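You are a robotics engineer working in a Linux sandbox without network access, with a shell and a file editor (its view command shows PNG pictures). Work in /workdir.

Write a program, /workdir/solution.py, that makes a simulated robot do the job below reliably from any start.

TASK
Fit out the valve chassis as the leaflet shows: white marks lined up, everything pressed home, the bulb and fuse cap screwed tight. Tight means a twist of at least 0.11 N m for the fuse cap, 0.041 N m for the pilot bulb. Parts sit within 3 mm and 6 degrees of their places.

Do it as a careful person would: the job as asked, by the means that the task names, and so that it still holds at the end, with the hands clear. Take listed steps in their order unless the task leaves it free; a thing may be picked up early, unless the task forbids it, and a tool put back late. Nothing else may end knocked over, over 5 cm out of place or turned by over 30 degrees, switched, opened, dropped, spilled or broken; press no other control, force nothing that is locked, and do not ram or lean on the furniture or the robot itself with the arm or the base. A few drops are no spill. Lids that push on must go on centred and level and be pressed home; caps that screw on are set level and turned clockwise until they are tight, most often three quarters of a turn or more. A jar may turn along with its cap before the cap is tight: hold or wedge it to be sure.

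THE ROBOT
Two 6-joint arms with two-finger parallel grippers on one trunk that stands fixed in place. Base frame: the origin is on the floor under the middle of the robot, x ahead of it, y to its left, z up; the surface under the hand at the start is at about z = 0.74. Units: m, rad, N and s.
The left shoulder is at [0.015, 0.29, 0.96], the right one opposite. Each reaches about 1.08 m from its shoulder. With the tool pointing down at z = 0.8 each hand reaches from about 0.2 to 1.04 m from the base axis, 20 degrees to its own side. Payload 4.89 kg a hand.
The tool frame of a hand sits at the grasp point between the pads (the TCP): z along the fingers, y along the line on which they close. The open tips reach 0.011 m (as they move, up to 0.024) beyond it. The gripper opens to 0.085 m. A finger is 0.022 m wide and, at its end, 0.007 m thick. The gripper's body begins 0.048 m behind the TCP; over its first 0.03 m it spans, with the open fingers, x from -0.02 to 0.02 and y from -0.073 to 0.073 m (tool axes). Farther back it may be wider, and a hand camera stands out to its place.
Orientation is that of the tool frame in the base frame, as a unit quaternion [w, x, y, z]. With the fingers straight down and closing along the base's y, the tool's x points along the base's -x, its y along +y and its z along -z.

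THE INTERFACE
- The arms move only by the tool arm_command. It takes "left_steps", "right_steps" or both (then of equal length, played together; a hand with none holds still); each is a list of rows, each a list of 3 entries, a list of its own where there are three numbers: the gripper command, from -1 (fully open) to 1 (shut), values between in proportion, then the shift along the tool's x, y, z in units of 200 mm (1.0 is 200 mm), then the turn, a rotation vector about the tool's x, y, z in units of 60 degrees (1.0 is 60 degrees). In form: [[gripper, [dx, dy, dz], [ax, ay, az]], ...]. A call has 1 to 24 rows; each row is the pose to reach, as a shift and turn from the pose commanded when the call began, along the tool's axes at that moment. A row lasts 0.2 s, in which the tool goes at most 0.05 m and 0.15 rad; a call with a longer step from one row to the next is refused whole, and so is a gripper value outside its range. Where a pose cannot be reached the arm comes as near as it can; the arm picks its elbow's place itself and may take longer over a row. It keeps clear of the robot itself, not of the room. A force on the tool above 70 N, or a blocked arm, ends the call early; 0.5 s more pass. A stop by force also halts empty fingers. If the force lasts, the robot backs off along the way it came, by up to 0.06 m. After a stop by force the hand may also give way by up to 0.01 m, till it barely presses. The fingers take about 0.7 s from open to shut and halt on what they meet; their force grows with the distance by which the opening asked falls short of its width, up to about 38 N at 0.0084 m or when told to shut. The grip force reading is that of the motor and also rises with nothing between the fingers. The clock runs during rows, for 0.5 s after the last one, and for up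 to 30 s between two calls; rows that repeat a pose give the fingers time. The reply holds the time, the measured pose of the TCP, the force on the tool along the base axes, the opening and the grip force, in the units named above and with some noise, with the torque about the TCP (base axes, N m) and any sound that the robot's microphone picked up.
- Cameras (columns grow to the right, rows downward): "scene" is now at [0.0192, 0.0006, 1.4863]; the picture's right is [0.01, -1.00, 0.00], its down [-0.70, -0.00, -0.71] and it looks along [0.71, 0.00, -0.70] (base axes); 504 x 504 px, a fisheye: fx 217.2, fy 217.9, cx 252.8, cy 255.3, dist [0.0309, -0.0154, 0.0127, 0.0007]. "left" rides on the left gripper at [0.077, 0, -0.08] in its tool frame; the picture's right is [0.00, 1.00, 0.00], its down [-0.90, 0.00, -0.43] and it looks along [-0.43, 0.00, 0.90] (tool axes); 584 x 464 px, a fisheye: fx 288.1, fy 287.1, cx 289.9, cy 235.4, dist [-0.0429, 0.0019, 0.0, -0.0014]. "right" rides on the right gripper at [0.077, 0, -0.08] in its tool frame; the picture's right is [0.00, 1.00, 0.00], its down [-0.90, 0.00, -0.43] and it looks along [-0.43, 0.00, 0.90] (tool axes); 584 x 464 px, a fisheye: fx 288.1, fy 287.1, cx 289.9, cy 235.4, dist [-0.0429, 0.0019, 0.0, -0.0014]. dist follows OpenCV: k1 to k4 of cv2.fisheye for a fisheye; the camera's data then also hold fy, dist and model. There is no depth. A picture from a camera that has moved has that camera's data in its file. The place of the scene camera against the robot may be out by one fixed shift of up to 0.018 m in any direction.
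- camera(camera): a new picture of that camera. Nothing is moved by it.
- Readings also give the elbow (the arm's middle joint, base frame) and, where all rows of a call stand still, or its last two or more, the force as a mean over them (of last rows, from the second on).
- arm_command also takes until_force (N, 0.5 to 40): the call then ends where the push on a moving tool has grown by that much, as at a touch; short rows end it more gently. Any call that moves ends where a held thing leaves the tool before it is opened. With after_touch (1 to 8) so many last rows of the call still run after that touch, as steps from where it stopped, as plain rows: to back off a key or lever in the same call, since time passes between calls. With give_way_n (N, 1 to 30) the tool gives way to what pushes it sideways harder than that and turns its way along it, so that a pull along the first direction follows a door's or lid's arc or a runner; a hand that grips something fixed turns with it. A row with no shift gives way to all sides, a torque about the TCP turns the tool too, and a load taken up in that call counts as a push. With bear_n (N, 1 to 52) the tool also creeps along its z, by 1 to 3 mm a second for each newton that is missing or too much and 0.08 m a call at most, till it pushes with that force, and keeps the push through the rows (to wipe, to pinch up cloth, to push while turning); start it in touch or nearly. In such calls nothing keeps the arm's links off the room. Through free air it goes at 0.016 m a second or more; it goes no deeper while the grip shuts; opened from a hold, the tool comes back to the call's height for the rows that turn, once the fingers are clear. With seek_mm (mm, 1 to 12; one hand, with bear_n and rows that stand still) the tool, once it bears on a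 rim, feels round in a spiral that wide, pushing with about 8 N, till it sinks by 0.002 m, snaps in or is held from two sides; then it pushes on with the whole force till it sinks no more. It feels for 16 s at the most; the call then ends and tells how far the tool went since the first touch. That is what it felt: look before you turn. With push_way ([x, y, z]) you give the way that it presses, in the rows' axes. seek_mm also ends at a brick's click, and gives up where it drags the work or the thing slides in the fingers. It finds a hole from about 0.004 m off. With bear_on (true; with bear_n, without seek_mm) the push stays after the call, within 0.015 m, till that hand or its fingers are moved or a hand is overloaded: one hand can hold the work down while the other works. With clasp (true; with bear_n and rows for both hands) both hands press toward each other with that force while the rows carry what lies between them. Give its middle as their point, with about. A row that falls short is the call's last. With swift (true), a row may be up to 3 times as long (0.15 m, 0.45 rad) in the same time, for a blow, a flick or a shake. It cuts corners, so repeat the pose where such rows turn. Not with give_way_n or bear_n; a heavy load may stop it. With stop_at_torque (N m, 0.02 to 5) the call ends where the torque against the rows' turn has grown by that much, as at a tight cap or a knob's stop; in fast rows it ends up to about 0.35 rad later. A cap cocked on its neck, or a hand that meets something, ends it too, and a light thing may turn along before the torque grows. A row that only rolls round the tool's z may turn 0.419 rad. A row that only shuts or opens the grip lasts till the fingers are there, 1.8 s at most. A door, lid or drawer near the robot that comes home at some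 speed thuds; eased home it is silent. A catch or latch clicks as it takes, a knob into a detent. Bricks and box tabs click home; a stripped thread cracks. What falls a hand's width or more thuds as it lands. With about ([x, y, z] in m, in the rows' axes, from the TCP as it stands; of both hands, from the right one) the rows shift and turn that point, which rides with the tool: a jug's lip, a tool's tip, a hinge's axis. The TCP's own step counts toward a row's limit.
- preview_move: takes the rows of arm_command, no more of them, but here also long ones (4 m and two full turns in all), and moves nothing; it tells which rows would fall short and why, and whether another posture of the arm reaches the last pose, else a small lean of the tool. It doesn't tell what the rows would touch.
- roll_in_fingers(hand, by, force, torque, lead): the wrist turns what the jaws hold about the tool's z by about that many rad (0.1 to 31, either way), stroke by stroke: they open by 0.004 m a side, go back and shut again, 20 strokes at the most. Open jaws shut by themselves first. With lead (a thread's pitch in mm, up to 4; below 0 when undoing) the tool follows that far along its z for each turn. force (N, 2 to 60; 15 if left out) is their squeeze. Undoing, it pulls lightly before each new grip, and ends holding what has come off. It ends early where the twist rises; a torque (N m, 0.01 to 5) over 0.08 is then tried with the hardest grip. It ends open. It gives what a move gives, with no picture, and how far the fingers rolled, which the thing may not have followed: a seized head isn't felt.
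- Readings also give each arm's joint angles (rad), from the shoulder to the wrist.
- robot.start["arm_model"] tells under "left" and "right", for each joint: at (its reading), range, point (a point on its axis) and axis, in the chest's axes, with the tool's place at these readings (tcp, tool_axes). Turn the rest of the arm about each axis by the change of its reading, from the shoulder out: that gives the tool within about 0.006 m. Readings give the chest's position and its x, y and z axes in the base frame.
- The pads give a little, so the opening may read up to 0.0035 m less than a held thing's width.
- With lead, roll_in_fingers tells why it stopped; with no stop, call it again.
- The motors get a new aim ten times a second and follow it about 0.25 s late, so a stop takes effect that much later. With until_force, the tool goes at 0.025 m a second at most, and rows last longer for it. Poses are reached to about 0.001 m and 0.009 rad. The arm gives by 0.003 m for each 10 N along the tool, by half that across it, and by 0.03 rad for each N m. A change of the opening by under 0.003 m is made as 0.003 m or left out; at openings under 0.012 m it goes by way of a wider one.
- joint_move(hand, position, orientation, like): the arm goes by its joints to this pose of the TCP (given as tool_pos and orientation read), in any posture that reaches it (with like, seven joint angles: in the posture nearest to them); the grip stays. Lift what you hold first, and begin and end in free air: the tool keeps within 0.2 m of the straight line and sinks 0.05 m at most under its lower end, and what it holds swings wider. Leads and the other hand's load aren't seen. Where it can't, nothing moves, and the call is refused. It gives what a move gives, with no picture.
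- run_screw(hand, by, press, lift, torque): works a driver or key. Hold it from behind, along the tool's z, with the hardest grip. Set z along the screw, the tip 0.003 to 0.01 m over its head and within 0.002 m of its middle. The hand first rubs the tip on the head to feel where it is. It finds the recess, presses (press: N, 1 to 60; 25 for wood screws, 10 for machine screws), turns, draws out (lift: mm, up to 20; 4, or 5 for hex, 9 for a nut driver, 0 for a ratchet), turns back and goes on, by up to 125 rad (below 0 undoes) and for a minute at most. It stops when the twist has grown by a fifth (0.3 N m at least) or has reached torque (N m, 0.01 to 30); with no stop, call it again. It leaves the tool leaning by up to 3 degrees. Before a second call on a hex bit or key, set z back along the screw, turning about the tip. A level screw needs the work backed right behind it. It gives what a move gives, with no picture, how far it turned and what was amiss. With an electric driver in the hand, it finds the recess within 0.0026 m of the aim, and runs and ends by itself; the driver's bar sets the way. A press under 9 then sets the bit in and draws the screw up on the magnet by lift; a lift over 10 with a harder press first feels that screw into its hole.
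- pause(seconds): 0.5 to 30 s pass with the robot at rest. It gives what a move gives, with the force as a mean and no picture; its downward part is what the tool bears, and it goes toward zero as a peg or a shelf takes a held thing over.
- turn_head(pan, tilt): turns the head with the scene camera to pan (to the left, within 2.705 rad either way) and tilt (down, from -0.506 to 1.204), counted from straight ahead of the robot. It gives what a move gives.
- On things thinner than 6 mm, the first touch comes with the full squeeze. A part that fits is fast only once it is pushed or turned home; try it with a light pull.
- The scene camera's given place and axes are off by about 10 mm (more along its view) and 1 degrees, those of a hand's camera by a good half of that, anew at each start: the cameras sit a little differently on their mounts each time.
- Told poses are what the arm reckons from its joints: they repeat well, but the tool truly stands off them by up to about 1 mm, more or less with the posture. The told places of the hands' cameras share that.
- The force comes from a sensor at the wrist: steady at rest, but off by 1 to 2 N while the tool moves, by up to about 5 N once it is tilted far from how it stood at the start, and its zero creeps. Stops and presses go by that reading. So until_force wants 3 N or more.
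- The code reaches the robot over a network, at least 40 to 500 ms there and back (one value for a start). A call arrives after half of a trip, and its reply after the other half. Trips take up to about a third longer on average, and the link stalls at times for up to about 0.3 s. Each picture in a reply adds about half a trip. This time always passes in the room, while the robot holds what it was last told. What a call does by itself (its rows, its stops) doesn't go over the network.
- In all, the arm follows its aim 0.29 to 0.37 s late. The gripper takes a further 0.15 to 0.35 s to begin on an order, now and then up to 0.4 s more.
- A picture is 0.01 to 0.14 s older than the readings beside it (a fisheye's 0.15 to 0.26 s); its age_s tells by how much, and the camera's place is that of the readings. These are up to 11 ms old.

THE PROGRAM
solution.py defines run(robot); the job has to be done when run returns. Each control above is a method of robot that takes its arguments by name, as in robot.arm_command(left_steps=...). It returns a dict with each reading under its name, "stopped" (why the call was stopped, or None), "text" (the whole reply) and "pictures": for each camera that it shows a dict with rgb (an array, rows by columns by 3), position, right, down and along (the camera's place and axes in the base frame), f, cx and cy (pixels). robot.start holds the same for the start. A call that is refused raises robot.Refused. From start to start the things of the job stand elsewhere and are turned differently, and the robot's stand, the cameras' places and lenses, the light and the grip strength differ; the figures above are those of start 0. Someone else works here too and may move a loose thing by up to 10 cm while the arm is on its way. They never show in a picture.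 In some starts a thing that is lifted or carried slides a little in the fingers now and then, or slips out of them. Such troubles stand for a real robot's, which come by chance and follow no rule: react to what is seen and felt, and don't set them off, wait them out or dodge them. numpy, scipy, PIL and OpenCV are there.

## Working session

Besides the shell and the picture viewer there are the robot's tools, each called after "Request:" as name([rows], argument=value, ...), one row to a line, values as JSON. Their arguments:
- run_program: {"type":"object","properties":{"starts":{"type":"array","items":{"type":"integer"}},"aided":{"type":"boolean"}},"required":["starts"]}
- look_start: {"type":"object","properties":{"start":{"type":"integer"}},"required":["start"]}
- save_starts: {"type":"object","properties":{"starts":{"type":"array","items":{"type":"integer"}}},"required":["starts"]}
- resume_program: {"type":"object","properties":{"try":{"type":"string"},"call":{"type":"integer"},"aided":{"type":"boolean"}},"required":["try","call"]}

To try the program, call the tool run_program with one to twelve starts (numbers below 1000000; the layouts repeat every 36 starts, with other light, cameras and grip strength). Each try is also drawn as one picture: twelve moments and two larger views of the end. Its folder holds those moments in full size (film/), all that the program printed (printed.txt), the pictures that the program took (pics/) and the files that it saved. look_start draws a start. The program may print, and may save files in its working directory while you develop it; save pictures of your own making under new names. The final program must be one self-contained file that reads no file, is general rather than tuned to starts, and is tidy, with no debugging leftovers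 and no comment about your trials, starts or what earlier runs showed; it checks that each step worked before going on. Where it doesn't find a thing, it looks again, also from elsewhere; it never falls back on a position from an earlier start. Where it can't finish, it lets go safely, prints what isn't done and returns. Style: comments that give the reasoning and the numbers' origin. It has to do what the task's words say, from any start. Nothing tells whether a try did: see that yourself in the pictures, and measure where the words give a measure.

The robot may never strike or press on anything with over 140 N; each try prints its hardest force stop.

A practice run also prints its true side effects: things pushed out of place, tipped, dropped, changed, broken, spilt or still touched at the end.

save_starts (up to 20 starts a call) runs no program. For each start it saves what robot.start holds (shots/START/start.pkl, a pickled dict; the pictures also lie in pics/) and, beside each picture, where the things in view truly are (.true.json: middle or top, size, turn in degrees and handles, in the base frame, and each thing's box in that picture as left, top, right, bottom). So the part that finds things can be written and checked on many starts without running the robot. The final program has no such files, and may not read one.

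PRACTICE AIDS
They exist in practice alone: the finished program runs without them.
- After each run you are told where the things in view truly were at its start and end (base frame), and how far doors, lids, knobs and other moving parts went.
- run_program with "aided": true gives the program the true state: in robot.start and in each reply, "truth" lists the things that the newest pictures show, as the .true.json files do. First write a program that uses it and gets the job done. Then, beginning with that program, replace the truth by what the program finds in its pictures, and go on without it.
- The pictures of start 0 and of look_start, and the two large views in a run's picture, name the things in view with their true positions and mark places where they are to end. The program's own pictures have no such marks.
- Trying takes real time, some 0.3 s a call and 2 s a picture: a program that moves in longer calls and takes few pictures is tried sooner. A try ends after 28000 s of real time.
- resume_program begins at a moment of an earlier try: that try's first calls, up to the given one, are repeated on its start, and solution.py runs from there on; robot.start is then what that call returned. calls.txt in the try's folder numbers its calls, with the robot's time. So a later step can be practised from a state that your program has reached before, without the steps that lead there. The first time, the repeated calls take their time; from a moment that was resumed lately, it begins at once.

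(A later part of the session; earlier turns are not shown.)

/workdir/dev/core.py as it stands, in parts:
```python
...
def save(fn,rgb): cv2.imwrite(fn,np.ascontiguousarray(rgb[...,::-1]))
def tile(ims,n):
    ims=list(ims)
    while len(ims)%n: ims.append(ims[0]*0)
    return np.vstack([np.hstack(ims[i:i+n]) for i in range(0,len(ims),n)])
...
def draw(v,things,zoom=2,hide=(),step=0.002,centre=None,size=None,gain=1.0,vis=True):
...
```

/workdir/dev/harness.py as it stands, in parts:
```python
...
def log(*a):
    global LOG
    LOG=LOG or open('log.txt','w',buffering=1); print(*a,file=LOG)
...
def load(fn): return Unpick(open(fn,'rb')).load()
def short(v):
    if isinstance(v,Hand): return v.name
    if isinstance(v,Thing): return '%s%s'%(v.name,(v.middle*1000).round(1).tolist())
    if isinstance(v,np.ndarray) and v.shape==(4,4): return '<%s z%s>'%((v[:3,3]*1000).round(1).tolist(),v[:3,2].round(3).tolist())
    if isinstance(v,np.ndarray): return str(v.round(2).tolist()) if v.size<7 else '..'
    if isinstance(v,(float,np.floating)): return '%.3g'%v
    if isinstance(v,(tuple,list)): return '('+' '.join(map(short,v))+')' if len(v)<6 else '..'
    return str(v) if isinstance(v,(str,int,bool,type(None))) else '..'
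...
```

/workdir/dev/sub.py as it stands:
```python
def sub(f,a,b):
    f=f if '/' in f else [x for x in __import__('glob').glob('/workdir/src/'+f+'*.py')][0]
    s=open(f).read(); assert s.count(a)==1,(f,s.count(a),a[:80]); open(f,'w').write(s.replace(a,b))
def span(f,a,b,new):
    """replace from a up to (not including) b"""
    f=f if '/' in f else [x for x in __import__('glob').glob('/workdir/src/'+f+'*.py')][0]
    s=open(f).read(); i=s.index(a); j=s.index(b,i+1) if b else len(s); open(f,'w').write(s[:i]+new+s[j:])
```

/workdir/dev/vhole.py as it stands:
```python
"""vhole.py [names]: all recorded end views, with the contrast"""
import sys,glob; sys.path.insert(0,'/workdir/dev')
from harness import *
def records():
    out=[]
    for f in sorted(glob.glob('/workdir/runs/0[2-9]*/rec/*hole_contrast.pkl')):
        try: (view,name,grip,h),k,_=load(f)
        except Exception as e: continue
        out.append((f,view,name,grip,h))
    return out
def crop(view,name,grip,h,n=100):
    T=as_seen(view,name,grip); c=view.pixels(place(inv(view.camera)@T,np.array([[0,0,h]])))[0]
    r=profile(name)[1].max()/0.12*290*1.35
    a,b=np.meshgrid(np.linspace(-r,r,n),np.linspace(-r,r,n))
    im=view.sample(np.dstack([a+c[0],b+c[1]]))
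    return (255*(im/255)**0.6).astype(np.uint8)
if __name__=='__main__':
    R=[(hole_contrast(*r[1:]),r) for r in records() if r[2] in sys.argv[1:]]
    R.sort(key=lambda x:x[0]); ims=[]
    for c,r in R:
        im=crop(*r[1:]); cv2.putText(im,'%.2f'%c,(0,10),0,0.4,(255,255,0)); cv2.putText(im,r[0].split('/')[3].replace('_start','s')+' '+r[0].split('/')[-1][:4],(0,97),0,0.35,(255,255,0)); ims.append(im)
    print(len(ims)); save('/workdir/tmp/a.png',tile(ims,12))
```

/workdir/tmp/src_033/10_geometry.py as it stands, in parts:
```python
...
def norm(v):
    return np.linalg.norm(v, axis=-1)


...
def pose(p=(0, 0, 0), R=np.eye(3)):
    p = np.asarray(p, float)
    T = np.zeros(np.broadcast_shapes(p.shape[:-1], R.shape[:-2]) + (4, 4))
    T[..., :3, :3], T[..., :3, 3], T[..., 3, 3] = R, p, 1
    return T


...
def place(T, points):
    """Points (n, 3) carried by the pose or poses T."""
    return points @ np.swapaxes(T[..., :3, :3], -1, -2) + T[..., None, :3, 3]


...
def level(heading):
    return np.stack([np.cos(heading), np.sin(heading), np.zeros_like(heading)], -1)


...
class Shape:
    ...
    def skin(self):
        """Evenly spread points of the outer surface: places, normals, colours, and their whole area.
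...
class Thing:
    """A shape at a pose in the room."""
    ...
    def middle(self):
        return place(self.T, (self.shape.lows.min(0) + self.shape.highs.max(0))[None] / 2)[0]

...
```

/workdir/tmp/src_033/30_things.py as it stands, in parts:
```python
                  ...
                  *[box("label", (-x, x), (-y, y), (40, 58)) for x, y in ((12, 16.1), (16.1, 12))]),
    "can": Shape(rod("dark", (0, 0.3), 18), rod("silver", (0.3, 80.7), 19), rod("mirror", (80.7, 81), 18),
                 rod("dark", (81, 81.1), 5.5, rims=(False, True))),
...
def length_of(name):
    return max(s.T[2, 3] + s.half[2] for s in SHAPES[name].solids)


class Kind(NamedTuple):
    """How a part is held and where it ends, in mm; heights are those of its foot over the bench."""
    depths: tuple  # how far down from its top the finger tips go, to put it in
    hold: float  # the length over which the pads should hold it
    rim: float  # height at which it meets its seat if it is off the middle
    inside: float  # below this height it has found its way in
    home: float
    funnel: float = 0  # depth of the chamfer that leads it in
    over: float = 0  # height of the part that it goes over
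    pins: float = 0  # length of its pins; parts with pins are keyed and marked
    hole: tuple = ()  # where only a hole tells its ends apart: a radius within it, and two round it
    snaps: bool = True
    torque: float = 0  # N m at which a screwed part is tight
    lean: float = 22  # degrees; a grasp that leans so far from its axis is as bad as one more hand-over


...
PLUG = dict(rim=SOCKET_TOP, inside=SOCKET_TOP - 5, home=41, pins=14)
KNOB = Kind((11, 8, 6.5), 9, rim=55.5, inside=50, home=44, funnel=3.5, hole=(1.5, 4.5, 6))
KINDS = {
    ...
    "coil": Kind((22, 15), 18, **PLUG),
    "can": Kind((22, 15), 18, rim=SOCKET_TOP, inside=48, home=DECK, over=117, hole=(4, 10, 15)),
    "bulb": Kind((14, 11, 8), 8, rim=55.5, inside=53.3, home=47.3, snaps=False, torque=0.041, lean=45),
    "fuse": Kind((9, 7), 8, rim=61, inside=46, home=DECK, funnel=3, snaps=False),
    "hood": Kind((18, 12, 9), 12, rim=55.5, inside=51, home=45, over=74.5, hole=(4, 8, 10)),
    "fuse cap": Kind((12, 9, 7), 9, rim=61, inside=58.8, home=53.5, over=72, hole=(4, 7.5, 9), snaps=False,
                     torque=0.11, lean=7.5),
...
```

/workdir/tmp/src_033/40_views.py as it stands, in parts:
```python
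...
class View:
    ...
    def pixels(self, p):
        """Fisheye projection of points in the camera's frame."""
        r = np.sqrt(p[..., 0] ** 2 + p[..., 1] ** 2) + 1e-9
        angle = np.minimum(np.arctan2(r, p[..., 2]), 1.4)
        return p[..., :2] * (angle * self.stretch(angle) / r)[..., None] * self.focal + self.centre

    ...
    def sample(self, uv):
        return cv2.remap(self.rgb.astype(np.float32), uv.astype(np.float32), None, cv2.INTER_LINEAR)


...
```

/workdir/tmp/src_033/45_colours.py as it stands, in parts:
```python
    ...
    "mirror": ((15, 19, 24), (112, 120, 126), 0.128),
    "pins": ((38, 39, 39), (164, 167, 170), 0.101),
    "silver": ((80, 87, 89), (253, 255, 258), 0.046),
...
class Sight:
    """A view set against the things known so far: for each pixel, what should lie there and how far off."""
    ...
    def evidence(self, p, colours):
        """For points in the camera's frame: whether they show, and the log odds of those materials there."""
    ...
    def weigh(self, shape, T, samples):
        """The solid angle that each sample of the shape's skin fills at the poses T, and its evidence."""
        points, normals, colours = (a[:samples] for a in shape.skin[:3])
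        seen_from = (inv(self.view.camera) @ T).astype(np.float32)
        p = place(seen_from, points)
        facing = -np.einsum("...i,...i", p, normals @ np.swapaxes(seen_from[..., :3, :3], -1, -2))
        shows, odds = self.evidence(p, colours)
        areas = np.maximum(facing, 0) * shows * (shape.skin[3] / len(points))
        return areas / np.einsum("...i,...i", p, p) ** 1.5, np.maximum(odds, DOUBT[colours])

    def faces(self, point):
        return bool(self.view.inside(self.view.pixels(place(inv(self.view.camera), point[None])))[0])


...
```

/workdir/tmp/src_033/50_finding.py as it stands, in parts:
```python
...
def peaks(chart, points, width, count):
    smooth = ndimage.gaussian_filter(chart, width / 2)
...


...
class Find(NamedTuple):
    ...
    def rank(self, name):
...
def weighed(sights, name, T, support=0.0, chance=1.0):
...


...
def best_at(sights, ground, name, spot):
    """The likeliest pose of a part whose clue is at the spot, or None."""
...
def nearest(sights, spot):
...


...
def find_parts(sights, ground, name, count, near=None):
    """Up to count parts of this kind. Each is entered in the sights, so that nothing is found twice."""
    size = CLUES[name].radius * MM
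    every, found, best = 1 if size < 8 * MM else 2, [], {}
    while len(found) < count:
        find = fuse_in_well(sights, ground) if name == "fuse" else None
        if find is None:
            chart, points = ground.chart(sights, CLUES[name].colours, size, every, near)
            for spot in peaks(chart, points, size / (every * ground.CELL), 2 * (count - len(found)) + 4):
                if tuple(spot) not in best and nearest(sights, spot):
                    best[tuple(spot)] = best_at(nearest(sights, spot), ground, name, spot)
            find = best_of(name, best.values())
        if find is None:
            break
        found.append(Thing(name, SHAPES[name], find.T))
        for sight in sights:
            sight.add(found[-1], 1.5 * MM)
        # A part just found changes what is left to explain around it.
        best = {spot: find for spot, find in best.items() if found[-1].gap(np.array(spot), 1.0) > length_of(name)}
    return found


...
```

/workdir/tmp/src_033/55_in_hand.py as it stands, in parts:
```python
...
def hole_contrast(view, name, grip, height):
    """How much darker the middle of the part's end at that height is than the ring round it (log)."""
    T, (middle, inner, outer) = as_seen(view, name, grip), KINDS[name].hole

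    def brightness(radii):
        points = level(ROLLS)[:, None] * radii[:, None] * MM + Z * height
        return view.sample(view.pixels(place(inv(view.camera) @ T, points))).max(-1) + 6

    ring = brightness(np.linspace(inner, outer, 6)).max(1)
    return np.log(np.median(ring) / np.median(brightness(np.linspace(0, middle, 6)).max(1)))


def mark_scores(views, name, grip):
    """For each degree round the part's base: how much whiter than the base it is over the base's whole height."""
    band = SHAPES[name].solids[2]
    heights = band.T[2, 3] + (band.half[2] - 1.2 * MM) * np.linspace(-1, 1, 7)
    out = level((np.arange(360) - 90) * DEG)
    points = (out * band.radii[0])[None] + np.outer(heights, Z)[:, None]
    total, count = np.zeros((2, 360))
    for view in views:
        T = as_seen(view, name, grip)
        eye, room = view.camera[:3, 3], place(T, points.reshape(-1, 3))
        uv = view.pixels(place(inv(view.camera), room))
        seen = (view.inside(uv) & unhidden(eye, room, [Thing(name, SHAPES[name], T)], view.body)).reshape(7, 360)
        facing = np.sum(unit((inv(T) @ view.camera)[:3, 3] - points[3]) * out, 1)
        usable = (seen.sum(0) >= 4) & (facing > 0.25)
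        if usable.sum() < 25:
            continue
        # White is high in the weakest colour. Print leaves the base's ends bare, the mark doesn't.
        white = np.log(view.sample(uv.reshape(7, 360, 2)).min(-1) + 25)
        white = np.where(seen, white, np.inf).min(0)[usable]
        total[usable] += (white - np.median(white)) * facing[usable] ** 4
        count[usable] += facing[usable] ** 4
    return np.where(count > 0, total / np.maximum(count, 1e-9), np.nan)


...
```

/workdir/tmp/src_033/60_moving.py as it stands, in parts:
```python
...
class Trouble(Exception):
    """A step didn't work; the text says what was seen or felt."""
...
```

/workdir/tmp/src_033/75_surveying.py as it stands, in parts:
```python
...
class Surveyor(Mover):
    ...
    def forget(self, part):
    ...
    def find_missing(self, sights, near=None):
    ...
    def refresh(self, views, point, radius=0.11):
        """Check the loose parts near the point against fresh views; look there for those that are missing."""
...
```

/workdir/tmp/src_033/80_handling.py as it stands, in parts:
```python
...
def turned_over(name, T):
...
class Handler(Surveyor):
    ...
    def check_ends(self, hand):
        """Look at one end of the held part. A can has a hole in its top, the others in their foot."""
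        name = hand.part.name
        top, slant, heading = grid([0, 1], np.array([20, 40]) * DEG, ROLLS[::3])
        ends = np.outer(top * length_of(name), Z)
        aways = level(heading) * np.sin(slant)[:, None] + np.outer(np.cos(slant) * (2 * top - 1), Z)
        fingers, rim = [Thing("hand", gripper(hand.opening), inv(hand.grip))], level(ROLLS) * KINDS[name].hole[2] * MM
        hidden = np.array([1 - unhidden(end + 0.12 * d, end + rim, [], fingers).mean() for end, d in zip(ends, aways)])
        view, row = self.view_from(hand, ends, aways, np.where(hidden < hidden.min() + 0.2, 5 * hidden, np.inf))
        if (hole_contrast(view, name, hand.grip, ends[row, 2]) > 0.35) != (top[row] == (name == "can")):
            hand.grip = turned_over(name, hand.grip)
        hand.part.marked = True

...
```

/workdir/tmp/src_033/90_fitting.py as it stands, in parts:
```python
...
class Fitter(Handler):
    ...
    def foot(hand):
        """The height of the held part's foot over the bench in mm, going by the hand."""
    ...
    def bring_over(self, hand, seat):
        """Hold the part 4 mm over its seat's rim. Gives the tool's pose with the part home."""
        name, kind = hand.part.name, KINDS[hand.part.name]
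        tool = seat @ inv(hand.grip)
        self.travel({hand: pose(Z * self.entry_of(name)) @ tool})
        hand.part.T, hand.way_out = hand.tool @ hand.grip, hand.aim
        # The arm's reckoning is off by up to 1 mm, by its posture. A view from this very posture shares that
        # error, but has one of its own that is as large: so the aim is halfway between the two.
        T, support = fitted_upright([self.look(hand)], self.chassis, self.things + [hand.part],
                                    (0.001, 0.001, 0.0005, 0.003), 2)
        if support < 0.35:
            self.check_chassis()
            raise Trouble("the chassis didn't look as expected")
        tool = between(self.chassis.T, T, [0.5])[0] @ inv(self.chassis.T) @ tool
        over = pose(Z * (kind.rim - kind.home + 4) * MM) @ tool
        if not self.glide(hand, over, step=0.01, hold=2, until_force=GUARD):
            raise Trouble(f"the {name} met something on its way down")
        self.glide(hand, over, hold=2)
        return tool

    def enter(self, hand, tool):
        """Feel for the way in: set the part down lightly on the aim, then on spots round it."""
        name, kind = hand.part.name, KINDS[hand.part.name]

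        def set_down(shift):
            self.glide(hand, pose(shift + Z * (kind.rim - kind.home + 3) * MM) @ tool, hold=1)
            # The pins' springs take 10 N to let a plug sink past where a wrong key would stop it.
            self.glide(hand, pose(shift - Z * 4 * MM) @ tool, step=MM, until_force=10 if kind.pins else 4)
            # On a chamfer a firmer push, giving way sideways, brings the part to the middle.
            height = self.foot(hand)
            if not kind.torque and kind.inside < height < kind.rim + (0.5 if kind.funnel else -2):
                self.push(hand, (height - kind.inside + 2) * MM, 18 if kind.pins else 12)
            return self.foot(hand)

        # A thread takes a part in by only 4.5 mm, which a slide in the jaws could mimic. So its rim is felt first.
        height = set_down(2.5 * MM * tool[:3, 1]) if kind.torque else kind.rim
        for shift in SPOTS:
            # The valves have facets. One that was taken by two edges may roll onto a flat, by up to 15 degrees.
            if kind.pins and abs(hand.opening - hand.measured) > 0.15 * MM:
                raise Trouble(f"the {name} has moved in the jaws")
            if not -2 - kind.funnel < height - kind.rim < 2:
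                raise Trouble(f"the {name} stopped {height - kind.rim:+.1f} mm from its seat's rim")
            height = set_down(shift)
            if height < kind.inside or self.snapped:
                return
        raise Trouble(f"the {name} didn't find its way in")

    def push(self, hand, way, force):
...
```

View /workdir/tmp/a.png

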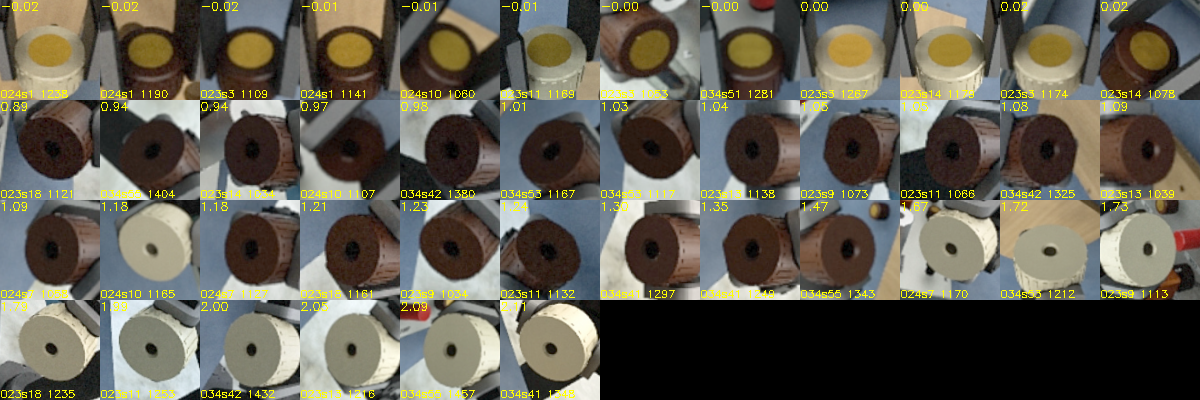

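```bash
cd /workdir; export OMP_NUM_THREADS=1 OPENBLAS_NUM_THREADS=1; python3 - <<'E'
import sys; sys.path.insert(0,'dev')
from sub import *
span('55','    def brightness(radii):','def mark_scores','''    def brightness(radii):
        points = level(ROLLS)[:, None] * radii[:, None] * MM + Z * height
        return np.median(view.sample(view.pixels(place(inv(view.camera) @ T, points))).mean(-1), 0) + 1.5

    return np.log(brightness(np.linspace(inner, outer, 6)).max() / brightness(np.linspace(0, middle, 6)).mean())


''')
sub('30','hole=(4, 7.5, 9)','hole=(5, 7.5, 8.5)')
E
cat > tmp/t2.py <<'E'
import sys; sys.path.insert(0,'/workdir/dev')
from vhole import *
D={}
for r in records(): D.setdefault(r[2],[]).append(hole_contrast(*r[1:]))
for k,v in D.items(): print(k,' '.join('%.2f'%x for x in sorted(v)))
E
python3 tmp/t2.py
```

```text
can -0.43 -0.42 -0.42 -0.36 -0.35 -0.30 -0.28 -0.24 -0.19 -0.19 -0.18 -0.13 -0.10 -0.01 0.01 0.04 0.05 0.06 0.07 0.09 0.11 0.13 0.18 0.19 0.25 0.28 0.33 0.38 0.44 0.45 0.61 1.25 1.41 1.47 1.53 1.54 1.59 1.62 1.68 1.78 1.80 1.85 1.90 1.90 1.93 1.95 2.00 2.00 2.01 2.03 2.03 2.04 2.05 2.09 2.11 2.17 2.17 2.20 2.21 2.33
hood 0.01 0.03 0.05 0.06 0.14 0.36 0.45 0.61 1.22 1.26 1.41 1.53 1.57 1.77 2.05 2.05 2.17
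fuse cap 0.01 0.03 0.70 0.74 0.84 0.91 0.97 0.97 0.98 1.17 1.19 1.20 1.26 1.30 1.33 1.41 1.47 2.64
small knob -0.02 -0.02 -0.01 -0.01 -0.01 0.03 0.04 1.18 1.28 1.32 1.33 1.42 1.46 1.47 1.47 1.49 1.49 1.50 1.53 1.54 1.57 1.63 1.69 1.70 1.79 1.95 2.10
tuning knob -0.00 0.00 0.01 0.02 0.04 1.40 2.11 2.13 2.14 2.40 2.62 2.65 2.65 2.75 2.87
```

```bash
cd /workdir; awk '/^## FIT can \(0, 0\)/,/^## FIT bulb/' runs/034_start51/log.txt | awk '/lay_down/{p=1} p' | grep -E "^#|^!!|heard" | grep -v -E "^# (refresh|foot|push|grip_in|fitted_up)" | cut -c1-170 | uniq | head -100
```

```text
# lay_down left -> None cpu 0.2
# look_over  -> None cpu 0.2
# plan_pick can[876.5, -318.2, 758.7] -> (1.29 right <[-12.9, 0.0, 27.0] z[1.0, -0.0, -0.0]> 0.056) cpu 0.2
# plan_pick can[876.5, -318.2, 758.7] -> (1.29 right <[-12.9, 0.0, 27.0] z[1.0, -0.0, -0.0]> 0.056) cpu 0.3
# plan_pick can[874.6, -318.4, 759.0] -> (1.2 right <[-12.9, 0.0, 22.0] z[1.0, -0.0, -0.0]> 0.056) cpu 0.2
# located can[873.4, -319.2, 759.0] -> <[886.0, -357.5, 758.7] z[-0.239, 0.971, 0.0]> cpu 0.1
# pick_up can[876.3, -318.1, 758.7] -> right cpu 0.8
# hole_contrast can -> 1.66 cpu 0.0
# hand_over right -> left cpu 0.1
# make_ready right -> (left 3.93) cpu 6.1
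# bring_over left -> <[734.1, -70.9, 861.2] z[-0.0, 0.004, -1.0]> cpu 0.4
# enter left -> None cpu 0.0
835 t1570.7 2   l p[733.8, -70.4, 859.8] F[-2.0, 0.6, 22.4] M[-0.03, 0.0, 0.0] w37.6 g42 ['heard: snap']
# put_in left -> None cpu 0.4
# press_top can[733.4, -69.6, 820.6] -> -0.00148 cpu 0.2
## FIT can (124, 0) t 1584.3 N 842
# found tuning knob[577.7, -479.7, 748.7] hood[836.5, -313.5, 756.8] small knob[647.2, -531.0, 748.8] small knob[707.2, -375.0, 764.7] bulb[589.2, -230.1, 746.0] fuse cap
# search  -> None cpu 8.6
!! can: no can was known to lie where a hand can take it
# found tuning knob[577.4, -479.6, 748.7] hood[836.6, -313.2, 757.0] small knob[647.0, -530.7, 748.6] small knob[707.4, -375.0, 764.8] bulb[589.0, -230.3, 745.9] fuse cap
# search  -> None cpu 8.4
!! can: no can was known to lie where a hand can take it
# found tuning knob[577.6, -479.5, 748.6] hood[836.5, -313.2, 756.9] small knob[647.1, -530.9, 748.4] small knob[707.3, -375.0, 764.7] bulb[589.3, -230.1, 746.0] fuse cap
# search  -> None cpu 9.2
!! can: no can was known to lie where a hand can take it
# found tuning knob[577.4, -480.0, 748.7] hood[836.4, -313.3, 756.8] small knob[707.0, -374.8, 764.7] small knob[647.1, -531.0, 748.3] bulb[589.2, -230.5, 746.0] fuse cap
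# search  -> None cpu 9.0
!! can: no can was known to lie where a hand can take it
# found can[897.0, 447.6, 783.0] tuning knob[577.1, -479.9, 748.7] hood[836.4, -313.4, 756.9] small knob[646.8, -531.1, 748.5] small knob[707.1, -374.9, 764.6] bulb[589.3
# search  -> None cpu 8.2
!! can: no can was known to lie where a hand can take it
# plan_pick can[897.0, 447.6, 783.0] -> (1.12 left <[-9.1, 0.0, 27.9] z[0.707, -0.0, 0.707]> 0.056) cpu 0.1
# plan_pick can[897.0, 447.6, 783.0] -> (1.12 left <[-10.4, 0.0, 23.9] z[0.5, -0.0, 0.866]> 0.056) cpu 0.1
# found can[874.9, 411.0, 786.0]
# pick_up TROUBLE the can isn't where it was seen
!! can: the can isn't where it was seen
# plan_pick can[874.9, 411.0, 786.0] -> (0.456 left <[-3.5, 0.0, 81.7] z[0.174, -0.0, -0.985]> 0.056) cpu 0.1
# found can[886.8, 399.2, 787.8]
# pick_up TROUBLE the can isn't where it was seen
!! can: the can isn't where it was seen
# plan_pick can[886.8, 399.2, 787.8] -> (0.654 left <[-3.5, 0.0, 81.7] z[0.174, -0.0, -0.985]> 0.056) cpu 0.1
# found can[879.5, 480.9, 777.9]
# pick_up TROUBLE the can isn't where it was seen
!! can: the can isn't where it was seen
# plan_pick can[879.5, 480.9, 777.9] -> (1.32 left <[-3.8, 0.0, 28.0] z[0.966, -0.0, -0.259]> 0.056) cpu 0.1
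# plan_pick can[879.5, 480.9, 777.9] -> (1.32 left <[-6.8, 0.0, 80.8] z[0.342, -0.0, -0.94]> 0.056) cpu 0.1
# found can[882.6, 422.3, 780.5]
# pick_up TROUBLE the can isn't where it was seen
!! can: the can isn't where it was seen
# plan_pick can[882.6, 422.3, 780.5] -> (1.13 left <[0.0, -0.0, -0.9] z[-0.0, 0.0, 1.0]> 0.056) cpu 0.1
# found can[879.6, 412.6, 779.0]
# pick_up TROUBLE the can isn't where it was seen
!! can: the can isn't where it was seen
# plan_pick can[879.6, 412.6, 779.0] -> (0.957 left <[-3.3, 0.9, 81.7] z[0.168, -0.045, -0.985]> 0.056) cpu 0.1
# found can[882.5, 439.4, 785.3]
# pick_up TROUBLE the can isn't where it was seen
!! can: the can isn't where it was seen
# plan_pick can[882.5, 439.4, 785.3] -> (0.475 left <[-3.3, -0.9, 81.7] z[0.168, 0.045, -0.985]> 0.056) cpu 0.1
# found can[882.6, 422.4, 780.5]
# pick_up TROUBLE the can isn't where it was seen
!! can: the can isn't where it was seen
# plan_pick can[882.6, 422.4, 780.5] -> (0.356 left <[-0.9, -3.3, 81.7] z[0.045, 0.168, -0.985]> 0.056) cpu 0.1
# plan_pick can[882.3, 419.5, 780.5] -> (0.389 left <[-0.9, -3.3, 81.7] z[0.045, 0.168, -0.985]> 0.056) cpu 0.1
# located can[882.0, 422.2, 780.5] -> <[882.6, 422.0, 739.8] z[0.0, 0.0, 1.0]> cpu 0.3
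# pick_up can[882.6, 422.0, 780.4] -> left cpu 0.7
# hole_contrast can -> 1.8 cpu 0.0
# hand_over left -> right cpu 0.1
# make_ready left -> (right 3.93) cpu 4.9
# bring_over right -> <[733.6, -194.1, 860.9] z[0.007, -0.014, -1.0]> cpu 0.5
# enter right -> None cpu 0.0
1014 t1847.6 2   r p[733.3, -194.3, 861.0] F[-2.7, -0.5, 25.9] M[-0.07, 0.27, -0.01] w36.3 g42 ['heard: snap']
# put_in right -> None cpu 0.5
# press_top can[733.4, -193.6, 820.6] -> 0.647 cpu 0.2
## FIT bulb (-68, -66) t 1860.9 N 1021
```

```bash
cd /workdir; export OMP_NUM_THREADS=1 OPENBLAS_NUM_THREADS=1; ls runs/034_start51/rec | awk -F_ '$1>770 && $1<990' | tr '\n' ' '; cat > tmp/t3.py <<'E'
import sys,glob; sys.path.insert(0,'/workdir/dev')
from harness import *
T=pose([0.8826,0.422,0.74]); can=Thing('can',SHAPES['can'],T); ims=[]
for f in sorted(glob.glob('runs/034_start51/rec/*refresh.pkl')):
    n=int(f.split('/')[-1][:4])
    if not 770<n<965: continue
    (c,views,point,*r),k,_=load(f)
    if norm(point-can.middle)>0.1: continue
    th=[t for t in c.things if not (t.name=='can' and t in c.loose and norm(t.middle-can.middle)<0.1)]
    S=[Sight(v,th) for v in views]
    print(n,[tuple(round(x,2) for x in weighed(S,'can',TT)[1:4]) for TT in (T,turned_over('can',T))])
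    for v in views: ims.append(draw(v,[],1,centre=can.middle,size=(150,150)))
save('tmp/a.png',tile(ims,6))
E
python3 tmp/t3.py; echo; awk '/^## FIT small knob \(62/,0' runs/034_start51/log.txt | cut -c1-230 | head -36 | tail -24
```

```text
0772_state.pkl 0778_state.pkl 0782_refresh.pkl 0784_refresh.pkl 0786_located.pkl 0786_refresh.pkl 0801_grip_in.pkl 0803_hole_contrast.pkl 0818_grip_in.pkl 0842_state.pkl 0863_find_missing.pkl 0863_state.pkl 0884_find_missing.pkl 0884_state.pkl 0905_find_missing.pkl 0905_state.pkl 0926_find_missing.pkl 0926_state.pkl 0947_find_missing.pkl 0947_state.pkl 0949_refresh.pkl 0949_state.pkl 0951_refresh.pkl 0951_state.pkl 0953_refresh.pkl 0953_state.pkl 0955_refresh.pkl 0955_state.pkl 0957_refresh.pkl 0957_state.pkl 0959_refresh.pkl 0959_state.pkl 0961_refresh.pkl 0961_state.pkl 0963_refresh.pkl 0965_located.pkl 0965_refresh.pkl 0980_grip_in.pkl 0982_hole_contrast.pkl 782 [(0.12, 7546.94, np.float64(-1.26)), (-0.26, 7707.93, np.float64(-1.26))]
949 [(1.16, 6485.31, np.float64(-1.55)), (0.75, 6666.5, np.float64(-1.57))]
951 [(-0.21, 8725.7, np.float64(-2.36)), (-0.26, 8865.07, np.float64(-2.4))]
953 [(-0.95, 7489.57, np.float64(-2.48)), (-0.81, 7601.38, np.float64(-2.49))]
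955 [(1.12, 6787.29, np.float64(-1.64)), (0.73, 6974.57, np.float64(-1.66))]
957 [(0.74, 7633.76, np.float64(-1.93)), (0.41, 7816.26, np.float64(-1.93))]
959 [(0.35, 7762.91, np.float64(-2.41)), (0.32, 7963.44, np.float64(-2.44))]
961 [(1.59, 5893.2, np.float64(0.12)), (0.59, 6115.33, np.float64(0.12))]
963 [(0.82, 7566.35, np.float64(-1.95)), (0.43, 7758.84, np.float64(-1.99))]

1334 t2577.7 5 {'until_force': 6}  r p[646.6, -531.8, 769.4] F[-0.2, 0.2, 2.1] M[-0.02, -0.03, 0.01] w42.9 g0
1335 t2579.1 1   r p[646.5, -531.8, 769.4] F[-0.3, 0.5, 2.2] M[-0.07, -0.04, 0.02] w28.8 g0
1336 t2580.8 1   r p[646.5, -531.8, 769.4] F[-0.1, 0.1, 2.1] M[-0.01, -0.02, 0.01] w24.9 g0
1337 t2582.2 1   r p[646.5, -531.8, 769.4] F[-0.3, 0.2, 2.3] M[-0.04, -0.03, 0.02] w24.9 g42
1338 t2583.8 3   r p[647.2, -531.6, 781.2] F[-0.3, 0.6, 1.3] M[-0.08, -0.03, -0.01] w24.9 g41
1339 t2585.2 3   r p[647.0, -531.7, 839.8] F[-0.3, 0.7, 1.3] M[-0.08, -0.05, 0.01] w24.9 g42
# pick_up small knob[646.6, -531.2, 748.6] -> right cpu 0.6
1340 t2591.1 19   l p[723.6, -92.6, 924.8] F[-1.8, 1.3, -2.0] M[-0.27, -0.33, 0.0] w85.1 g0 r p[643.1, -386.8, 844.1] F[0.9, -0.5, 1.3] M[-0.13, 0.0, 0.05] w24.9 g42
1341 t2593.5 8   l p[601.0, -323.7, 853.0] F[-1.5, 1.1, -2.5] M[-0.34, -0.32, 0.03] w85.1 g0 r p[663.3, -362.0, 869.7] F[1.0, 0.0, 1.9] M[-0.29, -0.01, 0.12] w20.5 g2 ['heard: thud']
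1342 camera left
1343 t2594.5 5   r p[663.4, -362.0, 869.8] F[0.6, 0.0, 1.7] M[-0.26, -0.03, 0.06] w0.0 g34 STOP stopped in row 1 (right hand): the held thing left the tool; the commanded pose is now the measured one ['heard: thud, thud']
1344 t2596.7 0 {'seconds': 1.5}  l p[601.2, -323.5, 853.1] F[-1.7, 0.7, -2.5] M[-0.3, -0.34, 0.07] w85.1 g0 r p[663.3, -361.9, 869.8] F[0.6, 0.2, 1.4] M[-0.23, -0.02, 0.07] w0.0 g34
# make_ready TROUBLE the small knob left the right hand
!! small knob: the small knob left the right hand
1345 t2601.6 19   l p[629.9, 388.5, 1016.7] F[-0.5, 0.1, -1.2] M[-0.03, -0.15, -0.01] w85.1 g0 r p[671.6, -309.9, 884.6] F[-0.2, -0.3, 1.1] M[0.01, -0.12, -0.01] w0.0 g34
1346 t2604.0 8   l p[480.4, 500.5, 1021.0] F[-0.1, -0.4, -0.6] M[0.05, -0.04, 0.02] w85.1 g0 r p[699.8, -293.6, 922.3] F[0.0, 0.2, 1.2] M[-0.01, -0.03, 0.0] w0.0 g34
1347 camera right
1348 t2609.0 15   l p[480.2, 499.4, 1020.3] F[0.1, 0.2, -0.9] M[-0.04, -0.02, 0.02] w85.1 g0 r p[646.1, -227.2, 890.4] F[0.8, 0.2, 1.7] M[0.16, 0.09, -0.04] w0.0 g34
1349 camera right
# refresh  -> None cpu 0.2
# look_over  -> None cpu 0.2
1350 t2615.0 15   l p[659.1, 25.0, 911.5] F[0.1, -0.5, -0.6] M[0.08, -0.01, 0.02] w85.1 g0 r p[661.4, -193.7, 900.4] F[0.3, 0.3, 1.9] M[0.04, 0.02, 0.0] w0.0 g34
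1351 camera left
1352 camera right
```

View /workdir/tmp/a.png

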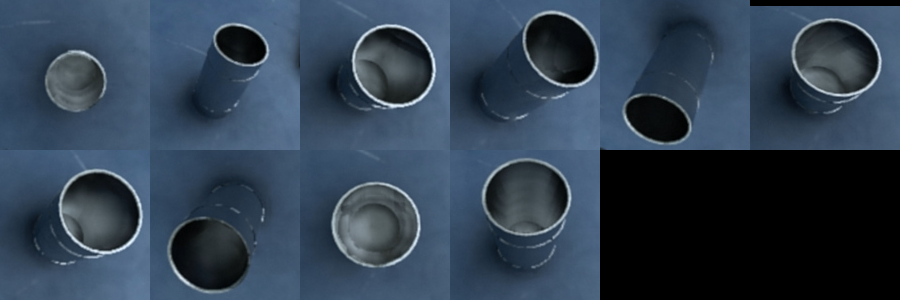

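```bash
cd /workdir; for d in runs/02[1-4]_* runs/034_*; do [ -f $d/log.txt ] || continue; grep -n "^!! .*left the" $d/log.txt | while IFS=: read n rest; do echo "== $d $rest"; head -n $n $d/log.txt | grep -E "^[0-9]+ t|^# (pick_up|hand_over)" | tail -5 | sed -E 's/ F\[[^]]*\] M\[[^]]*\]//g; s/STOP stopped in //; s/; the commanded.*one//' | cut -c1-190; tail -n +$n $d/log.txt | grep -m1 "^# found" | cut -c1-100; done; done
```

```text
== runs/024_start7 !! coil: the coil left the left hand
540 t1073.9 1   l p[918.1, 333.3, 770.7] w32.0 g50
541 t1075.2 2   l p[918.2, 333.2, 782.8] w32.0 g50
542 t1076.6 3   l p[918.2, 333.2, 839.9] w18.0 g1 row 3 (left hand): the held thing left the tool
543 t1078.9 0 {'seconds': 1.5}  l p[918.3, 333.2, 840.3] w0.0 g41 r p[480.0, -500.5, 1019.5] w0.0 g34
# pick_up TROUBLE the coil left the left hand
# found coil[929.1, 333.1, 756.2]
== runs/034_start51 !! small knob: the small knob left the right hand
# pick_up small knob[646.6, -531.2, 748.6] -> right cpu 0.6
1340 t2591.1 19   l p[723.6, -92.6, 924.8] w85.1 g0 r p[643.1, -386.8, 844.1] w24.9 g42
1341 t2593.5 8   l p[601.0, -323.7, 853.0] w85.1 g0 r p[663.3, -362.0, 869.7] w20.5 g2 ['heard: thud']
1343 t2594.5 5   r p[663.4, -362.0, 869.8] w0.0 g34 row 1 (right hand): the held thing left the tool ['heard: thud, thud']
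1344 t2596.7 0 {'seconds': 1.5}  l p[601.2, -323.5, 853.1] w85.1 g0 r p[663.3, -361.9, 869.8] w0.0 g34
# found tuning knob[577.9, -479.8, 748.9] small knob[733.2, -156.7, 799.3]
== runs/034_start55 !! output valve: the output valve left the left hand
279 t554.2 1   l p[955.9, 58.4, 772.3] w28.0 g51
280 t555.5 2   l p[955.8, 58.6, 783.8] w28.0 g51
281 t556.8 3   l p[956.2, 59.3, 842.2] w0.0 g37 row 3 (left hand): the held thing left the tool
282 t559.0 0 {'seconds': 1.5}  l p[956.1, 59.1, 842.1] w0.0 g38 r p[480.1, -499.8, 1019.9] w0.0 g41
# pick_up TROUBLE the output valve left the left hand
# found output valve[962.2, 65.9, 755.8]
== runs/034_start55 !! coil: the coil left the left hand
752 t1496.0 1   l p[723.3, 456.7, 770.2] w32.0 g51
753 t1497.5 3   l p[723.3, 456.8, 781.5] w32.0 g51
754 t1498.9 3   l p[723.3, 456.7, 839.4] w0.0 g41 row 3 (left hand): the held thing left the tool
755 t1501.1 0 {'seconds': 1.5}  l p[723.2, 456.8, 839.7] w0.0 g41 r p[479.5, -500.9, 1020.0] w84.8 g0
# pick_up TROUBLE the coil left the left hand
# found coil[715.1, 463.4, 756.2]
```

```bash
cd /workdir; export OMP_NUM_THREADS=1 OPENBLAS_NUM_THREADS=1; python3 - <<'E'
import sys; sys.path.insert(0,'dev')
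from sub import *
# holes
sub('30','''    hole: tuple = ()  # where only a hole tells its ends apart: a radius within it, and two round it
''','''    hole: Hole = None  # where only a hole tells its ends apart
''')
sub('30','''class Kind(NamedTuple):''','''class Hole(NamedTuple):
    """Radii in mm: one within the hole, and two between which its rim lies."""
    middle: float
    inner: float
    outer: float
    contrast: float  # log of rim over middle; halfway between what the two ends show


class Kind(NamedTuple):''')
sub('30','hole=(1.5, 4.5, 6)','hole=Hole(1.5, 4.5, 6, 0.6)')
sub('30','hole=(4, 10, 15)','hole=Hole(4, 10, 15, 0.95)')
sub('30','hole=(4, 8, 10)','hole=Hole(4, 8, 9.3, 0.6)')
sub('30','''hole=(5, 7.5, 8.5), snaps=False,
                     torque=0.11''','''hole=Hole(5, 7.5, 8.5, 0.35),
                     snaps=False, torque=0.11''')
sub('55','T, (middle, inner, outer) = as_seen','T, (middle, inner, outer, _) = as_seen')
sub('80','''        name = hand.part.name
        top, slant, heading''','''        name, hole = hand.part.name, KINDS[hand.part.name].hole
        top, slant, heading''')
sub('80','level(ROLLS) * KINDS[name].hole[2] * MM','level(ROLLS) * hole.outer * MM')
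sub('80','ends[row, 2]) > 0.35) !=','ends[row, 2]) > hole.contrast) !=')
sub('90','''            raise Trouble(f"the {name} met something on its way down")
''','''            # Its open end would pass over the part below, so an end that lands on that part is the closed one.
            if kind.over and abs(self.foot(hand) - kind.over) < 4:
                hand.grip = turned_over(name, hand.grip)
                raise Trouble(f"the {name} is upside down")
            raise Trouble(f"the {name} met something on its way down")
''')
sub('90','''        raise Trouble(f"the {name} didn't find its way in")
''','''        hand.part.marked = False
        raise Trouble(f"the {name} didn't find its way in")
''')
E
python3 tmp/t2.py | grep hood; grep -B1 "bring_over TROUBLE" runs/034_start5[15]/log.txt | sed -E 's/ M\[.*//' | cut -c1-150; grep -B12 "bring_over TROUBLE" runs/034_start55/log.txt | grep -E "grip_in|hole" | cut -c1-150; grep "grip_in can" runs/034_start51/log.txt | cut -c1-100;  cat dev/regress.py
```

```text
hood 0.00 0.02 0.02 0.04 0.05 0.07 0.10 0.16 1.09 1.15 1.39 1.46 1.50 1.70 1.76 1.99 2.05
runs/034_start51/log.txt-736 t1367.0 11 {'until_force': 6}  l p[734.2, -68.7, 937.8] F[-0.5, -0.8, 1.0]
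runs/034_start51/log.txt:# bring_over TROUBLE the can met something on its way down
--
runs/034_start51/log.txt-748 t1393.4 11 {'until_force': 6}  l p[732.9, -69.8, 937.7] F[-0.9, -0.4, 1.3]
runs/034_start51/log.txt:# bring_over TROUBLE the can met something on its way down
--
runs/034_start51/log.txt-760 t1420.8 11 {'until_force': 6}  l p[733.8, -69.5, 937.5] F[-0.4, -0.9, 1.1]
runs/034_start51/log.txt:# bring_over TROUBLE the can met something on its way down
--
runs/034_start51/log.txt-772 t1448.3 11 {'until_force': 6}  l p[732.6, -70.7, 937.2] F[-0.8, -0.1, 1.0]
runs/034_start51/log.txt:# bring_over TROUBLE the can met something on its way down
--
runs/034_start55/log.txt-997 t1970.2 11 {'until_force': 6}  l p[737.0, -139.7, 898.3] F[-0.5, -1.4, -1.1]
runs/034_start55/log.txt:# bring_over TROUBLE the can met something on its way down
# grip_in can -> (<[-12.8, -3.2, 90.4] z[0.174, 0.034, -0.984]> 0.731) cpu 0.6
# grip_in can -> (<[-41.6, -0.1, 12.2] z[1.0, 0.001, 0.002]> 0.63) cpu 0.7
# grip_in can -> (<[-0.3, -0.2, 82.2] z[-0.003, 0.003, -1.0]> 0.821) cpu 0.6
# grip_in can -> (<[25.6, -0.2, 17.8] z[-0.976, -0.004, -0.22]> 0.674) cpu 0.6
# grip_in can -> (<[0.2, 0.1, 80.6] z[-0.004, 0.003, -1.0]> 0.614) cpu 0.7
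# grip_in can -> (<[1.2, 0.1, 79.6] z[-0.024, 0.0, -1.0]> 0.814) cpu 0.6
# grip_in can -> (<[1.5, -0.0, 79.6] z[-0.026, -0.002, -1.0]> 0.496) cpu 1.2
# grip_in can -> (<[5.9, 0.0, 78.8] z[-0.094, -0.001, -0.996]> 0.782) cpu 0.6
# grip_in can -> (<[-21.5, 0.0, 12.7] z[1.0, 0.0, -0.003]> 0.699) cpu 0.6
# grip_in can -> (<[-1.0, 0.1, 81.1] z[-0.004, -0.001, -1.0]> 0.733) cpu 0.6
# grip_in can -> (<[-11.1, 0.1, 79.7] z[0.176, -0.005, -0.984]> 0.606) cpu 0.7
# grip_in can -> (<[-1.4, -0.0, 80.8] z[0.016, 0.001, -1.0]> 0.694) cpu 0.6
"""regress.py layouts: find all parts again in the survey's views, compare with the stored state"""
import sys,glob; sys.path.insert(0,'/workdir/dev')
from harness import *
for k in map(int,sys.argv[1:]):
    f=sorted(glob.glob('runs/022_start%d/rec/*find_missing.pkl'%k)+glob.glob('runs/023_start%d/rec/*find_missing.pkl'%k)+glob.glob('runs/015_start%d/rec/*find_missing.pkl'%k),key=lambda f:(-int(f[5:8]),f))[0]
    c0,views=load(f); c=load('tmp/st/%04d.pkl'%k); old=list(c.loose); t=time.time()
    for p in old: c.forget(p)
    c.find_missing([Sight(v,c.things) for v in views]); o=[]
    for p in old:
        q=min((q for q in c.loose if q.name==p.name),key=lambda q:norm(q.middle-p.middle),default=None)
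        if q is None: o.append('MISSING '+short(p))
        elif norm(q.middle-p.middle)>0.003 or 8*DEG<angle_between(q.T[:3,2],p.T[:3,2])<(172 if KINDS[p.name].hole else 181)*DEG: o.append('%s d%.0f a%.0f'%(short(q),norm(q.middle-p.middle)/MM,angle_between(q.T[:3,2],p.T[:3,2])/DEG))
    print(k,len(c.loose),o,'%.0fs'%(time.time()-t),flush=True)
```

```bash
cd /workdir; export OMP_NUM_THREADS=1 OPENBLAS_NUM_THREADS=1; python3 - <<'E'
import sys; sys.path.insert(0,'dev')
from sub import *
span('45','''        facing = -np.einsum(''','''    def faces(self, point):''','''        normals = normals @ np.swapaxes(seen_from[..., :3, :3], -1, -2)
        facing = -np.einsum("...i,...i", p, normals)
        shows, odds = self.evidence(p, colours)
        silver = colours == COLOUR["silver"]
        if silver.any():
            # Where polished metal mirrors the ground, as a standing can's side does, it may have any colour.
            shows &= ~silver | (odds > 0) | ((p + 2 * facing[..., None] * normals) @ self.view.camera[2, :3] > 0)
        areas = np.maximum(facing, 0) * shows * (shape.skin[3] / len(points))
        return areas / np.einsum("...i,...i", p, p) ** 1.5, np.maximum(odds, DOUBT[colours])

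''')
sub('45','''    "pins": ((38''','''    "sheen": ((25, 28, 30), (250, 250, 250), 0.07),
    "pins": ((38''')
sub('30','rod("mirror", (80.7, 81), 18)','rod("sheen", (80.7, 81), 18)')
sub('50','''            chart, points = ground.chart(sights, CLUES[name].colours, size, every, near)
            for spot in peaks(chart, points, size / (every * ground.CELL), 2 * (count - len(found)) + 4):
                if tuple(spot) not in best and nearest(sights, spot):
                    best[tuple(spot)] = best_at(nearest(sights, spot), ground, name, spot)
''','''            # Of a can that stands on the bench little shows but its upper end.
            for colours, lift in [(CLUES[name].colours, size)] + [("sheen", length_of(name))] * (name == "can"):
                chart, points = ground.chart(sights, colours, lift, every, near)
                spots = peaks(chart, points, size / (every * ground.CELL), 2 * (count - len(found)) + 4)
                for spot in spots - Z * (lift - size):
                    if tuple(spot) not in best and nearest(sights, spot):
                        best[tuple(spot)] = best_at(nearest(sights, spot), ground, name, spot)
''')
E
python3 tmp/t3.py; cat > tmp/t4.py <<'E'
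import sys,glob; sys.path.insert(0,'/workdir/dev')
from harness import *
for f in sorted(glob.glob('runs/034_start51/rec/0[89]*find_missing.pkl')):
    c,views=load(f); t=time.time(); r=find_parts([Sight(v,c.things) for v in views],c.ground,'can',1); print(f[-21:],[(short(p),p.T[:3,2].round(2)) for p in r],'%.0f'%(time.time()-t))
for n in (778,949,951,953,955,957,959,961):
    g=glob.glob('runs/034_start51/rec/%04d_refresh.pkl'%n) or glob.glob('runs/034_start51/rec/0782_refresh.pkl')
    (c,views,point,*r),k,_=load(g[0])
    for p in list(c.loose):
        if p.name=='can' and p.middle[1]>0.3: c.forget(p)
    c.refresh(views,point,*r); print(n,[(short(p),p.T[:3,2].round(2)) for p in c.loose if p.name=='can'])
E
python3 tmp/t4.py
```

```text
782 [(1.89, 4767.84, np.float64(-1.26)), (0.93, 4901.12, np.float64(-1.26))]
949 [(1.86, 5573.57, np.float64(-1.57)), (1.19, 5730.96, np.float64(-1.58))]
951 [(1.95, 4714.79, np.float64(-2.36)), (1.53, 4880.96, np.float64(-2.4))]
953 [(1.93, 2862.59, np.float64(-2.48)), (1.7, 2978.18, np.float64(-2.49))]
955 [(1.88, 5659.08, np.float64(-1.65)), (1.29, 5815.48, np.float64(-1.66))]
957 [(1.89, 5793.48, np.float64(-1.94)), (1.21, 6006.56, np.float64(-1.93))]
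959 [(1.96, 5059.51, np.float64(-2.42)), (1.74, 5242.02, np.float64(-2.44))]
961 [(1.82, 5893.2, np.float64(0.11)), (0.48, 6115.33, np.float64(0.12))]
963 [(1.89, 5793.5, np.float64(-1.97)), (1.2, 5986.32, np.float64(-2.0))]
0863_find_missing.pkl [('can[882.7, 423.0, 780.5]', array([-0., -0.,  1.]))] 5
0884_find_missing.pkl [('can[883.1, 422.6, 780.7]', array([0., 0., 1.]))] 3
0905_find_missing.pkl [('can[883.1, 422.7, 780.5]', array([-0.,  0.,  1.]))] 4
0926_find_missing.pkl [('can[658.1, -4.3, 840.1]', array([-0., -0.,  1.]))] 2
0947_find_missing.pkl [('can[882.5, 422.8, 780.6]', array([0., 0., 1.]))] 3
778 [('can[876.5, -318.2, 758.7]', array([-0.24,  0.97, -0.  ])), ('can[883.3, 421.4, 780.7]', array([ 0., -0.,  1.]))]
949 [('can[882.6, 422.3, 780.5]', array([ 0., -0.,  1.]))]
951 [('can[882.6, 421.5, 780.5]', array([-0.,  0.,  1.]))]
953 [('can[882.7, 422.7, 780.5]', array([-0., -0.,  1.]))]
955 [('can[882.5, 422.7, 780.5]', array([ 0., -0.,  1.]))]
957 [('can[882.3, 422.5, 780.5]', array([-0., -0.,  1.]))]
959 [('can[882.5, 422.0, 780.5]', array([-0.,  0.,  1.]))]
961 [('can[882.8, 422.5, 780.4]', array([ 0., -0.,  1.]))]
```

```bash
cd /workdir; export OMP_NUM_THREADS=1 OPENBLAS_NUM_THREADS=1; cat > tmp/t4.py <<'E'
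import sys,glob; sys.path.insert(0,'/workdir/dev')
from harness import *
b=core.best_at
def ba(s,g,n,spot):
    f=b(s,g,n,spot)
    if f: print('   ',(spot*1000).round(),short(f.T),'like %.2f px %.0f halo %.2f sup %.2f rank %.1f'%(*f[1:5],f.rank(n)))
    return f
core.best_at=ba
for f in sorted(glob.glob('runs/034_start51/rec/0[89]*find_missing.pkl')):
    c,views=load(f); t=time.time(); r=find_parts([Sight(v,c.things) for v in views],c.ground,'can',1); print(f[-21:],[(short(p),p.T[:3,2].round(2)) for p in r],'%.0f'%(time.time()-t))
E
python3 tmp/t4.py; (python3 dev/regress.py 0 1 2 3 4 5 6 7 8 9 > tmp/r1.txt & python3 dev/regress.py 10 11 12 13 14 15 16 17 18 19 > tmp/r2.txt; wait); cat tmp/r1.txt tmp/r2.txt
```

```text
    [706. -14. 799.] <[699.9, 8.0, 805.1] z[0.163, -0.183, 0.97]> like 0.88 px 3747 halo -1.44 sup 0.36 rank 6.4
    [786. -30. 799.] <[789.0, -37.2, 812.9] z[-0.207, -0.232, 0.95]> like 0.71 px 2911 halo -1.65 sup 0.32 rank 5.3
    [674.   6. 799.] <[692.0, -4.5, 795.5] z[0.0, 0.0, 1.0]> like 0.53 px 3738 halo -0.95 sup 0.14 rank 3.1
    [710. -90. 799.] <[698.7, -76.9, 794.5] z[0.0, 0.0, 1.0]> like 0.58 px 1332 halo -0.39 sup 0.12 rank 1.9
    [882. 422. 759.] <[882.7, 423.0, 740.0] z[-0.0, -0.0, 1.0]> like 1.85 px 4496 halo -2.10 sup 0.51 rank 17.9
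    [806. -14. 813.] <[801.7, -9.3, 794.5] z[0.0, 0.0, 1.0]> like 0.64 px 4088 halo -0.99 sup 0.29 rank 4.9
0863_find_missing.pkl [('can[882.7, 423.0, 780.5]', array([-0., -0.,  1.]))] 5
    [666.  -6. 814.] <[668.5, -5.4, 876.6] z[0.0, 0.0, -1.0]> like 0.99 px 1922 halo -1.10 sup 0.32 rank 5.8
    [882. 422. 759.] <[883.1, 422.6, 740.1] z[0.0, 0.0, 1.0]> like 1.86 px 3158 halo -1.97 sup 0.42 rank 14.3
0884_find_missing.pkl [('can[883.1, 422.6, 780.7]', array([0., 0., 1.]))] 3
    [702.  -6. 799.] <[690.4, -3.6, 875.5] z[-0.0, -0.0, -1.0]> like 0.99 px 3609 halo -0.51 sup 0.26 rank 5.2
    [882. 422. 759.] <[883.1, 422.7, 740.0] z[-0.0, 0.0, 1.0]> like 1.82 px 4380 halo -2.12 sup 0.56 rank 18.6
    [ 802. -138.  813.] <[801.5, -143.7, 823.8] z[-0.022, 0.357, 0.934]> like 1.11 px 6101 halo -0.91 sup 0.33 rank 7.0
    [658. -66. 799.] <[657.3, -61.0, 800.6] z[0.304, 0.199, 0.932]> like 0.77 px 3073 halo -1.10 sup 0.16 rank 2.7
0905_find_missing.pkl [('can[883.1, 422.7, 780.5]', array([-0.,  0.,  1.]))] 4
    [666.   2. 814.] <[658.1, -4.3, 799.6] z[-0.0, -0.0, 1.0]> like 0.60 px 4110 halo -1.50 sup 0.14 rank 4.3
0926_find_missing.pkl [('can[658.1, -4.3, 840.1]', array([-0., -0.,  1.]))] 2
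    [670.  -6. 814.] <[664.6, -1.0, 803.5] z[-0.0, 0.0, 1.0]> like 0.63 px 3167 halo -1.40 sup 0.20 rank 4.5
    [910. 466. 759.] <[885.8, 427.1, 807.4] z[0.515, 0.618, -0.594]> like 1.43 px 1923 halo -2.17 sup 0.26 rank 5.6
    [882. 418. 759.] <[882.5, 422.8, 740.0] z[0.0, 0.0, 1.0]> like 1.81 px 1803 halo -2.44 sup 0.54 rank 15.2
0947_find_missing.pkl [('can[882.5, 422.8, 780.6]', array([0., 0., 1.]))] 3
0 19 [] 30s
1 19 [] 29s
2 19 ['coil[613.5, 267.7, 756.3] d4 a3'] 29s
3 19 [] 31s
4 19 [] 26s
5 19 [] 39s
6 19 [] 34s
7 19 [] 28s
8 19 [] 29s
9 19 ['output valve[882.5, 98.3, 755.4] d13 a2'] 30s
10 19 [] 32s
11 19 ['capacitor[622.6, 278.0, 788.1] d11 a1'] 23s
12 19 [] 28s
13 19 [] 27s
14 19 [] 27s
15 19 [] 30s
16 19 [] 32s
17 19 [] 32s
18 19 [] 33s
19 19 ['coil[822.7, 289.2, 784.1] d12 a52', 'output valve[884.5, 352.1, 793.6] d14 a0'] 28s
```

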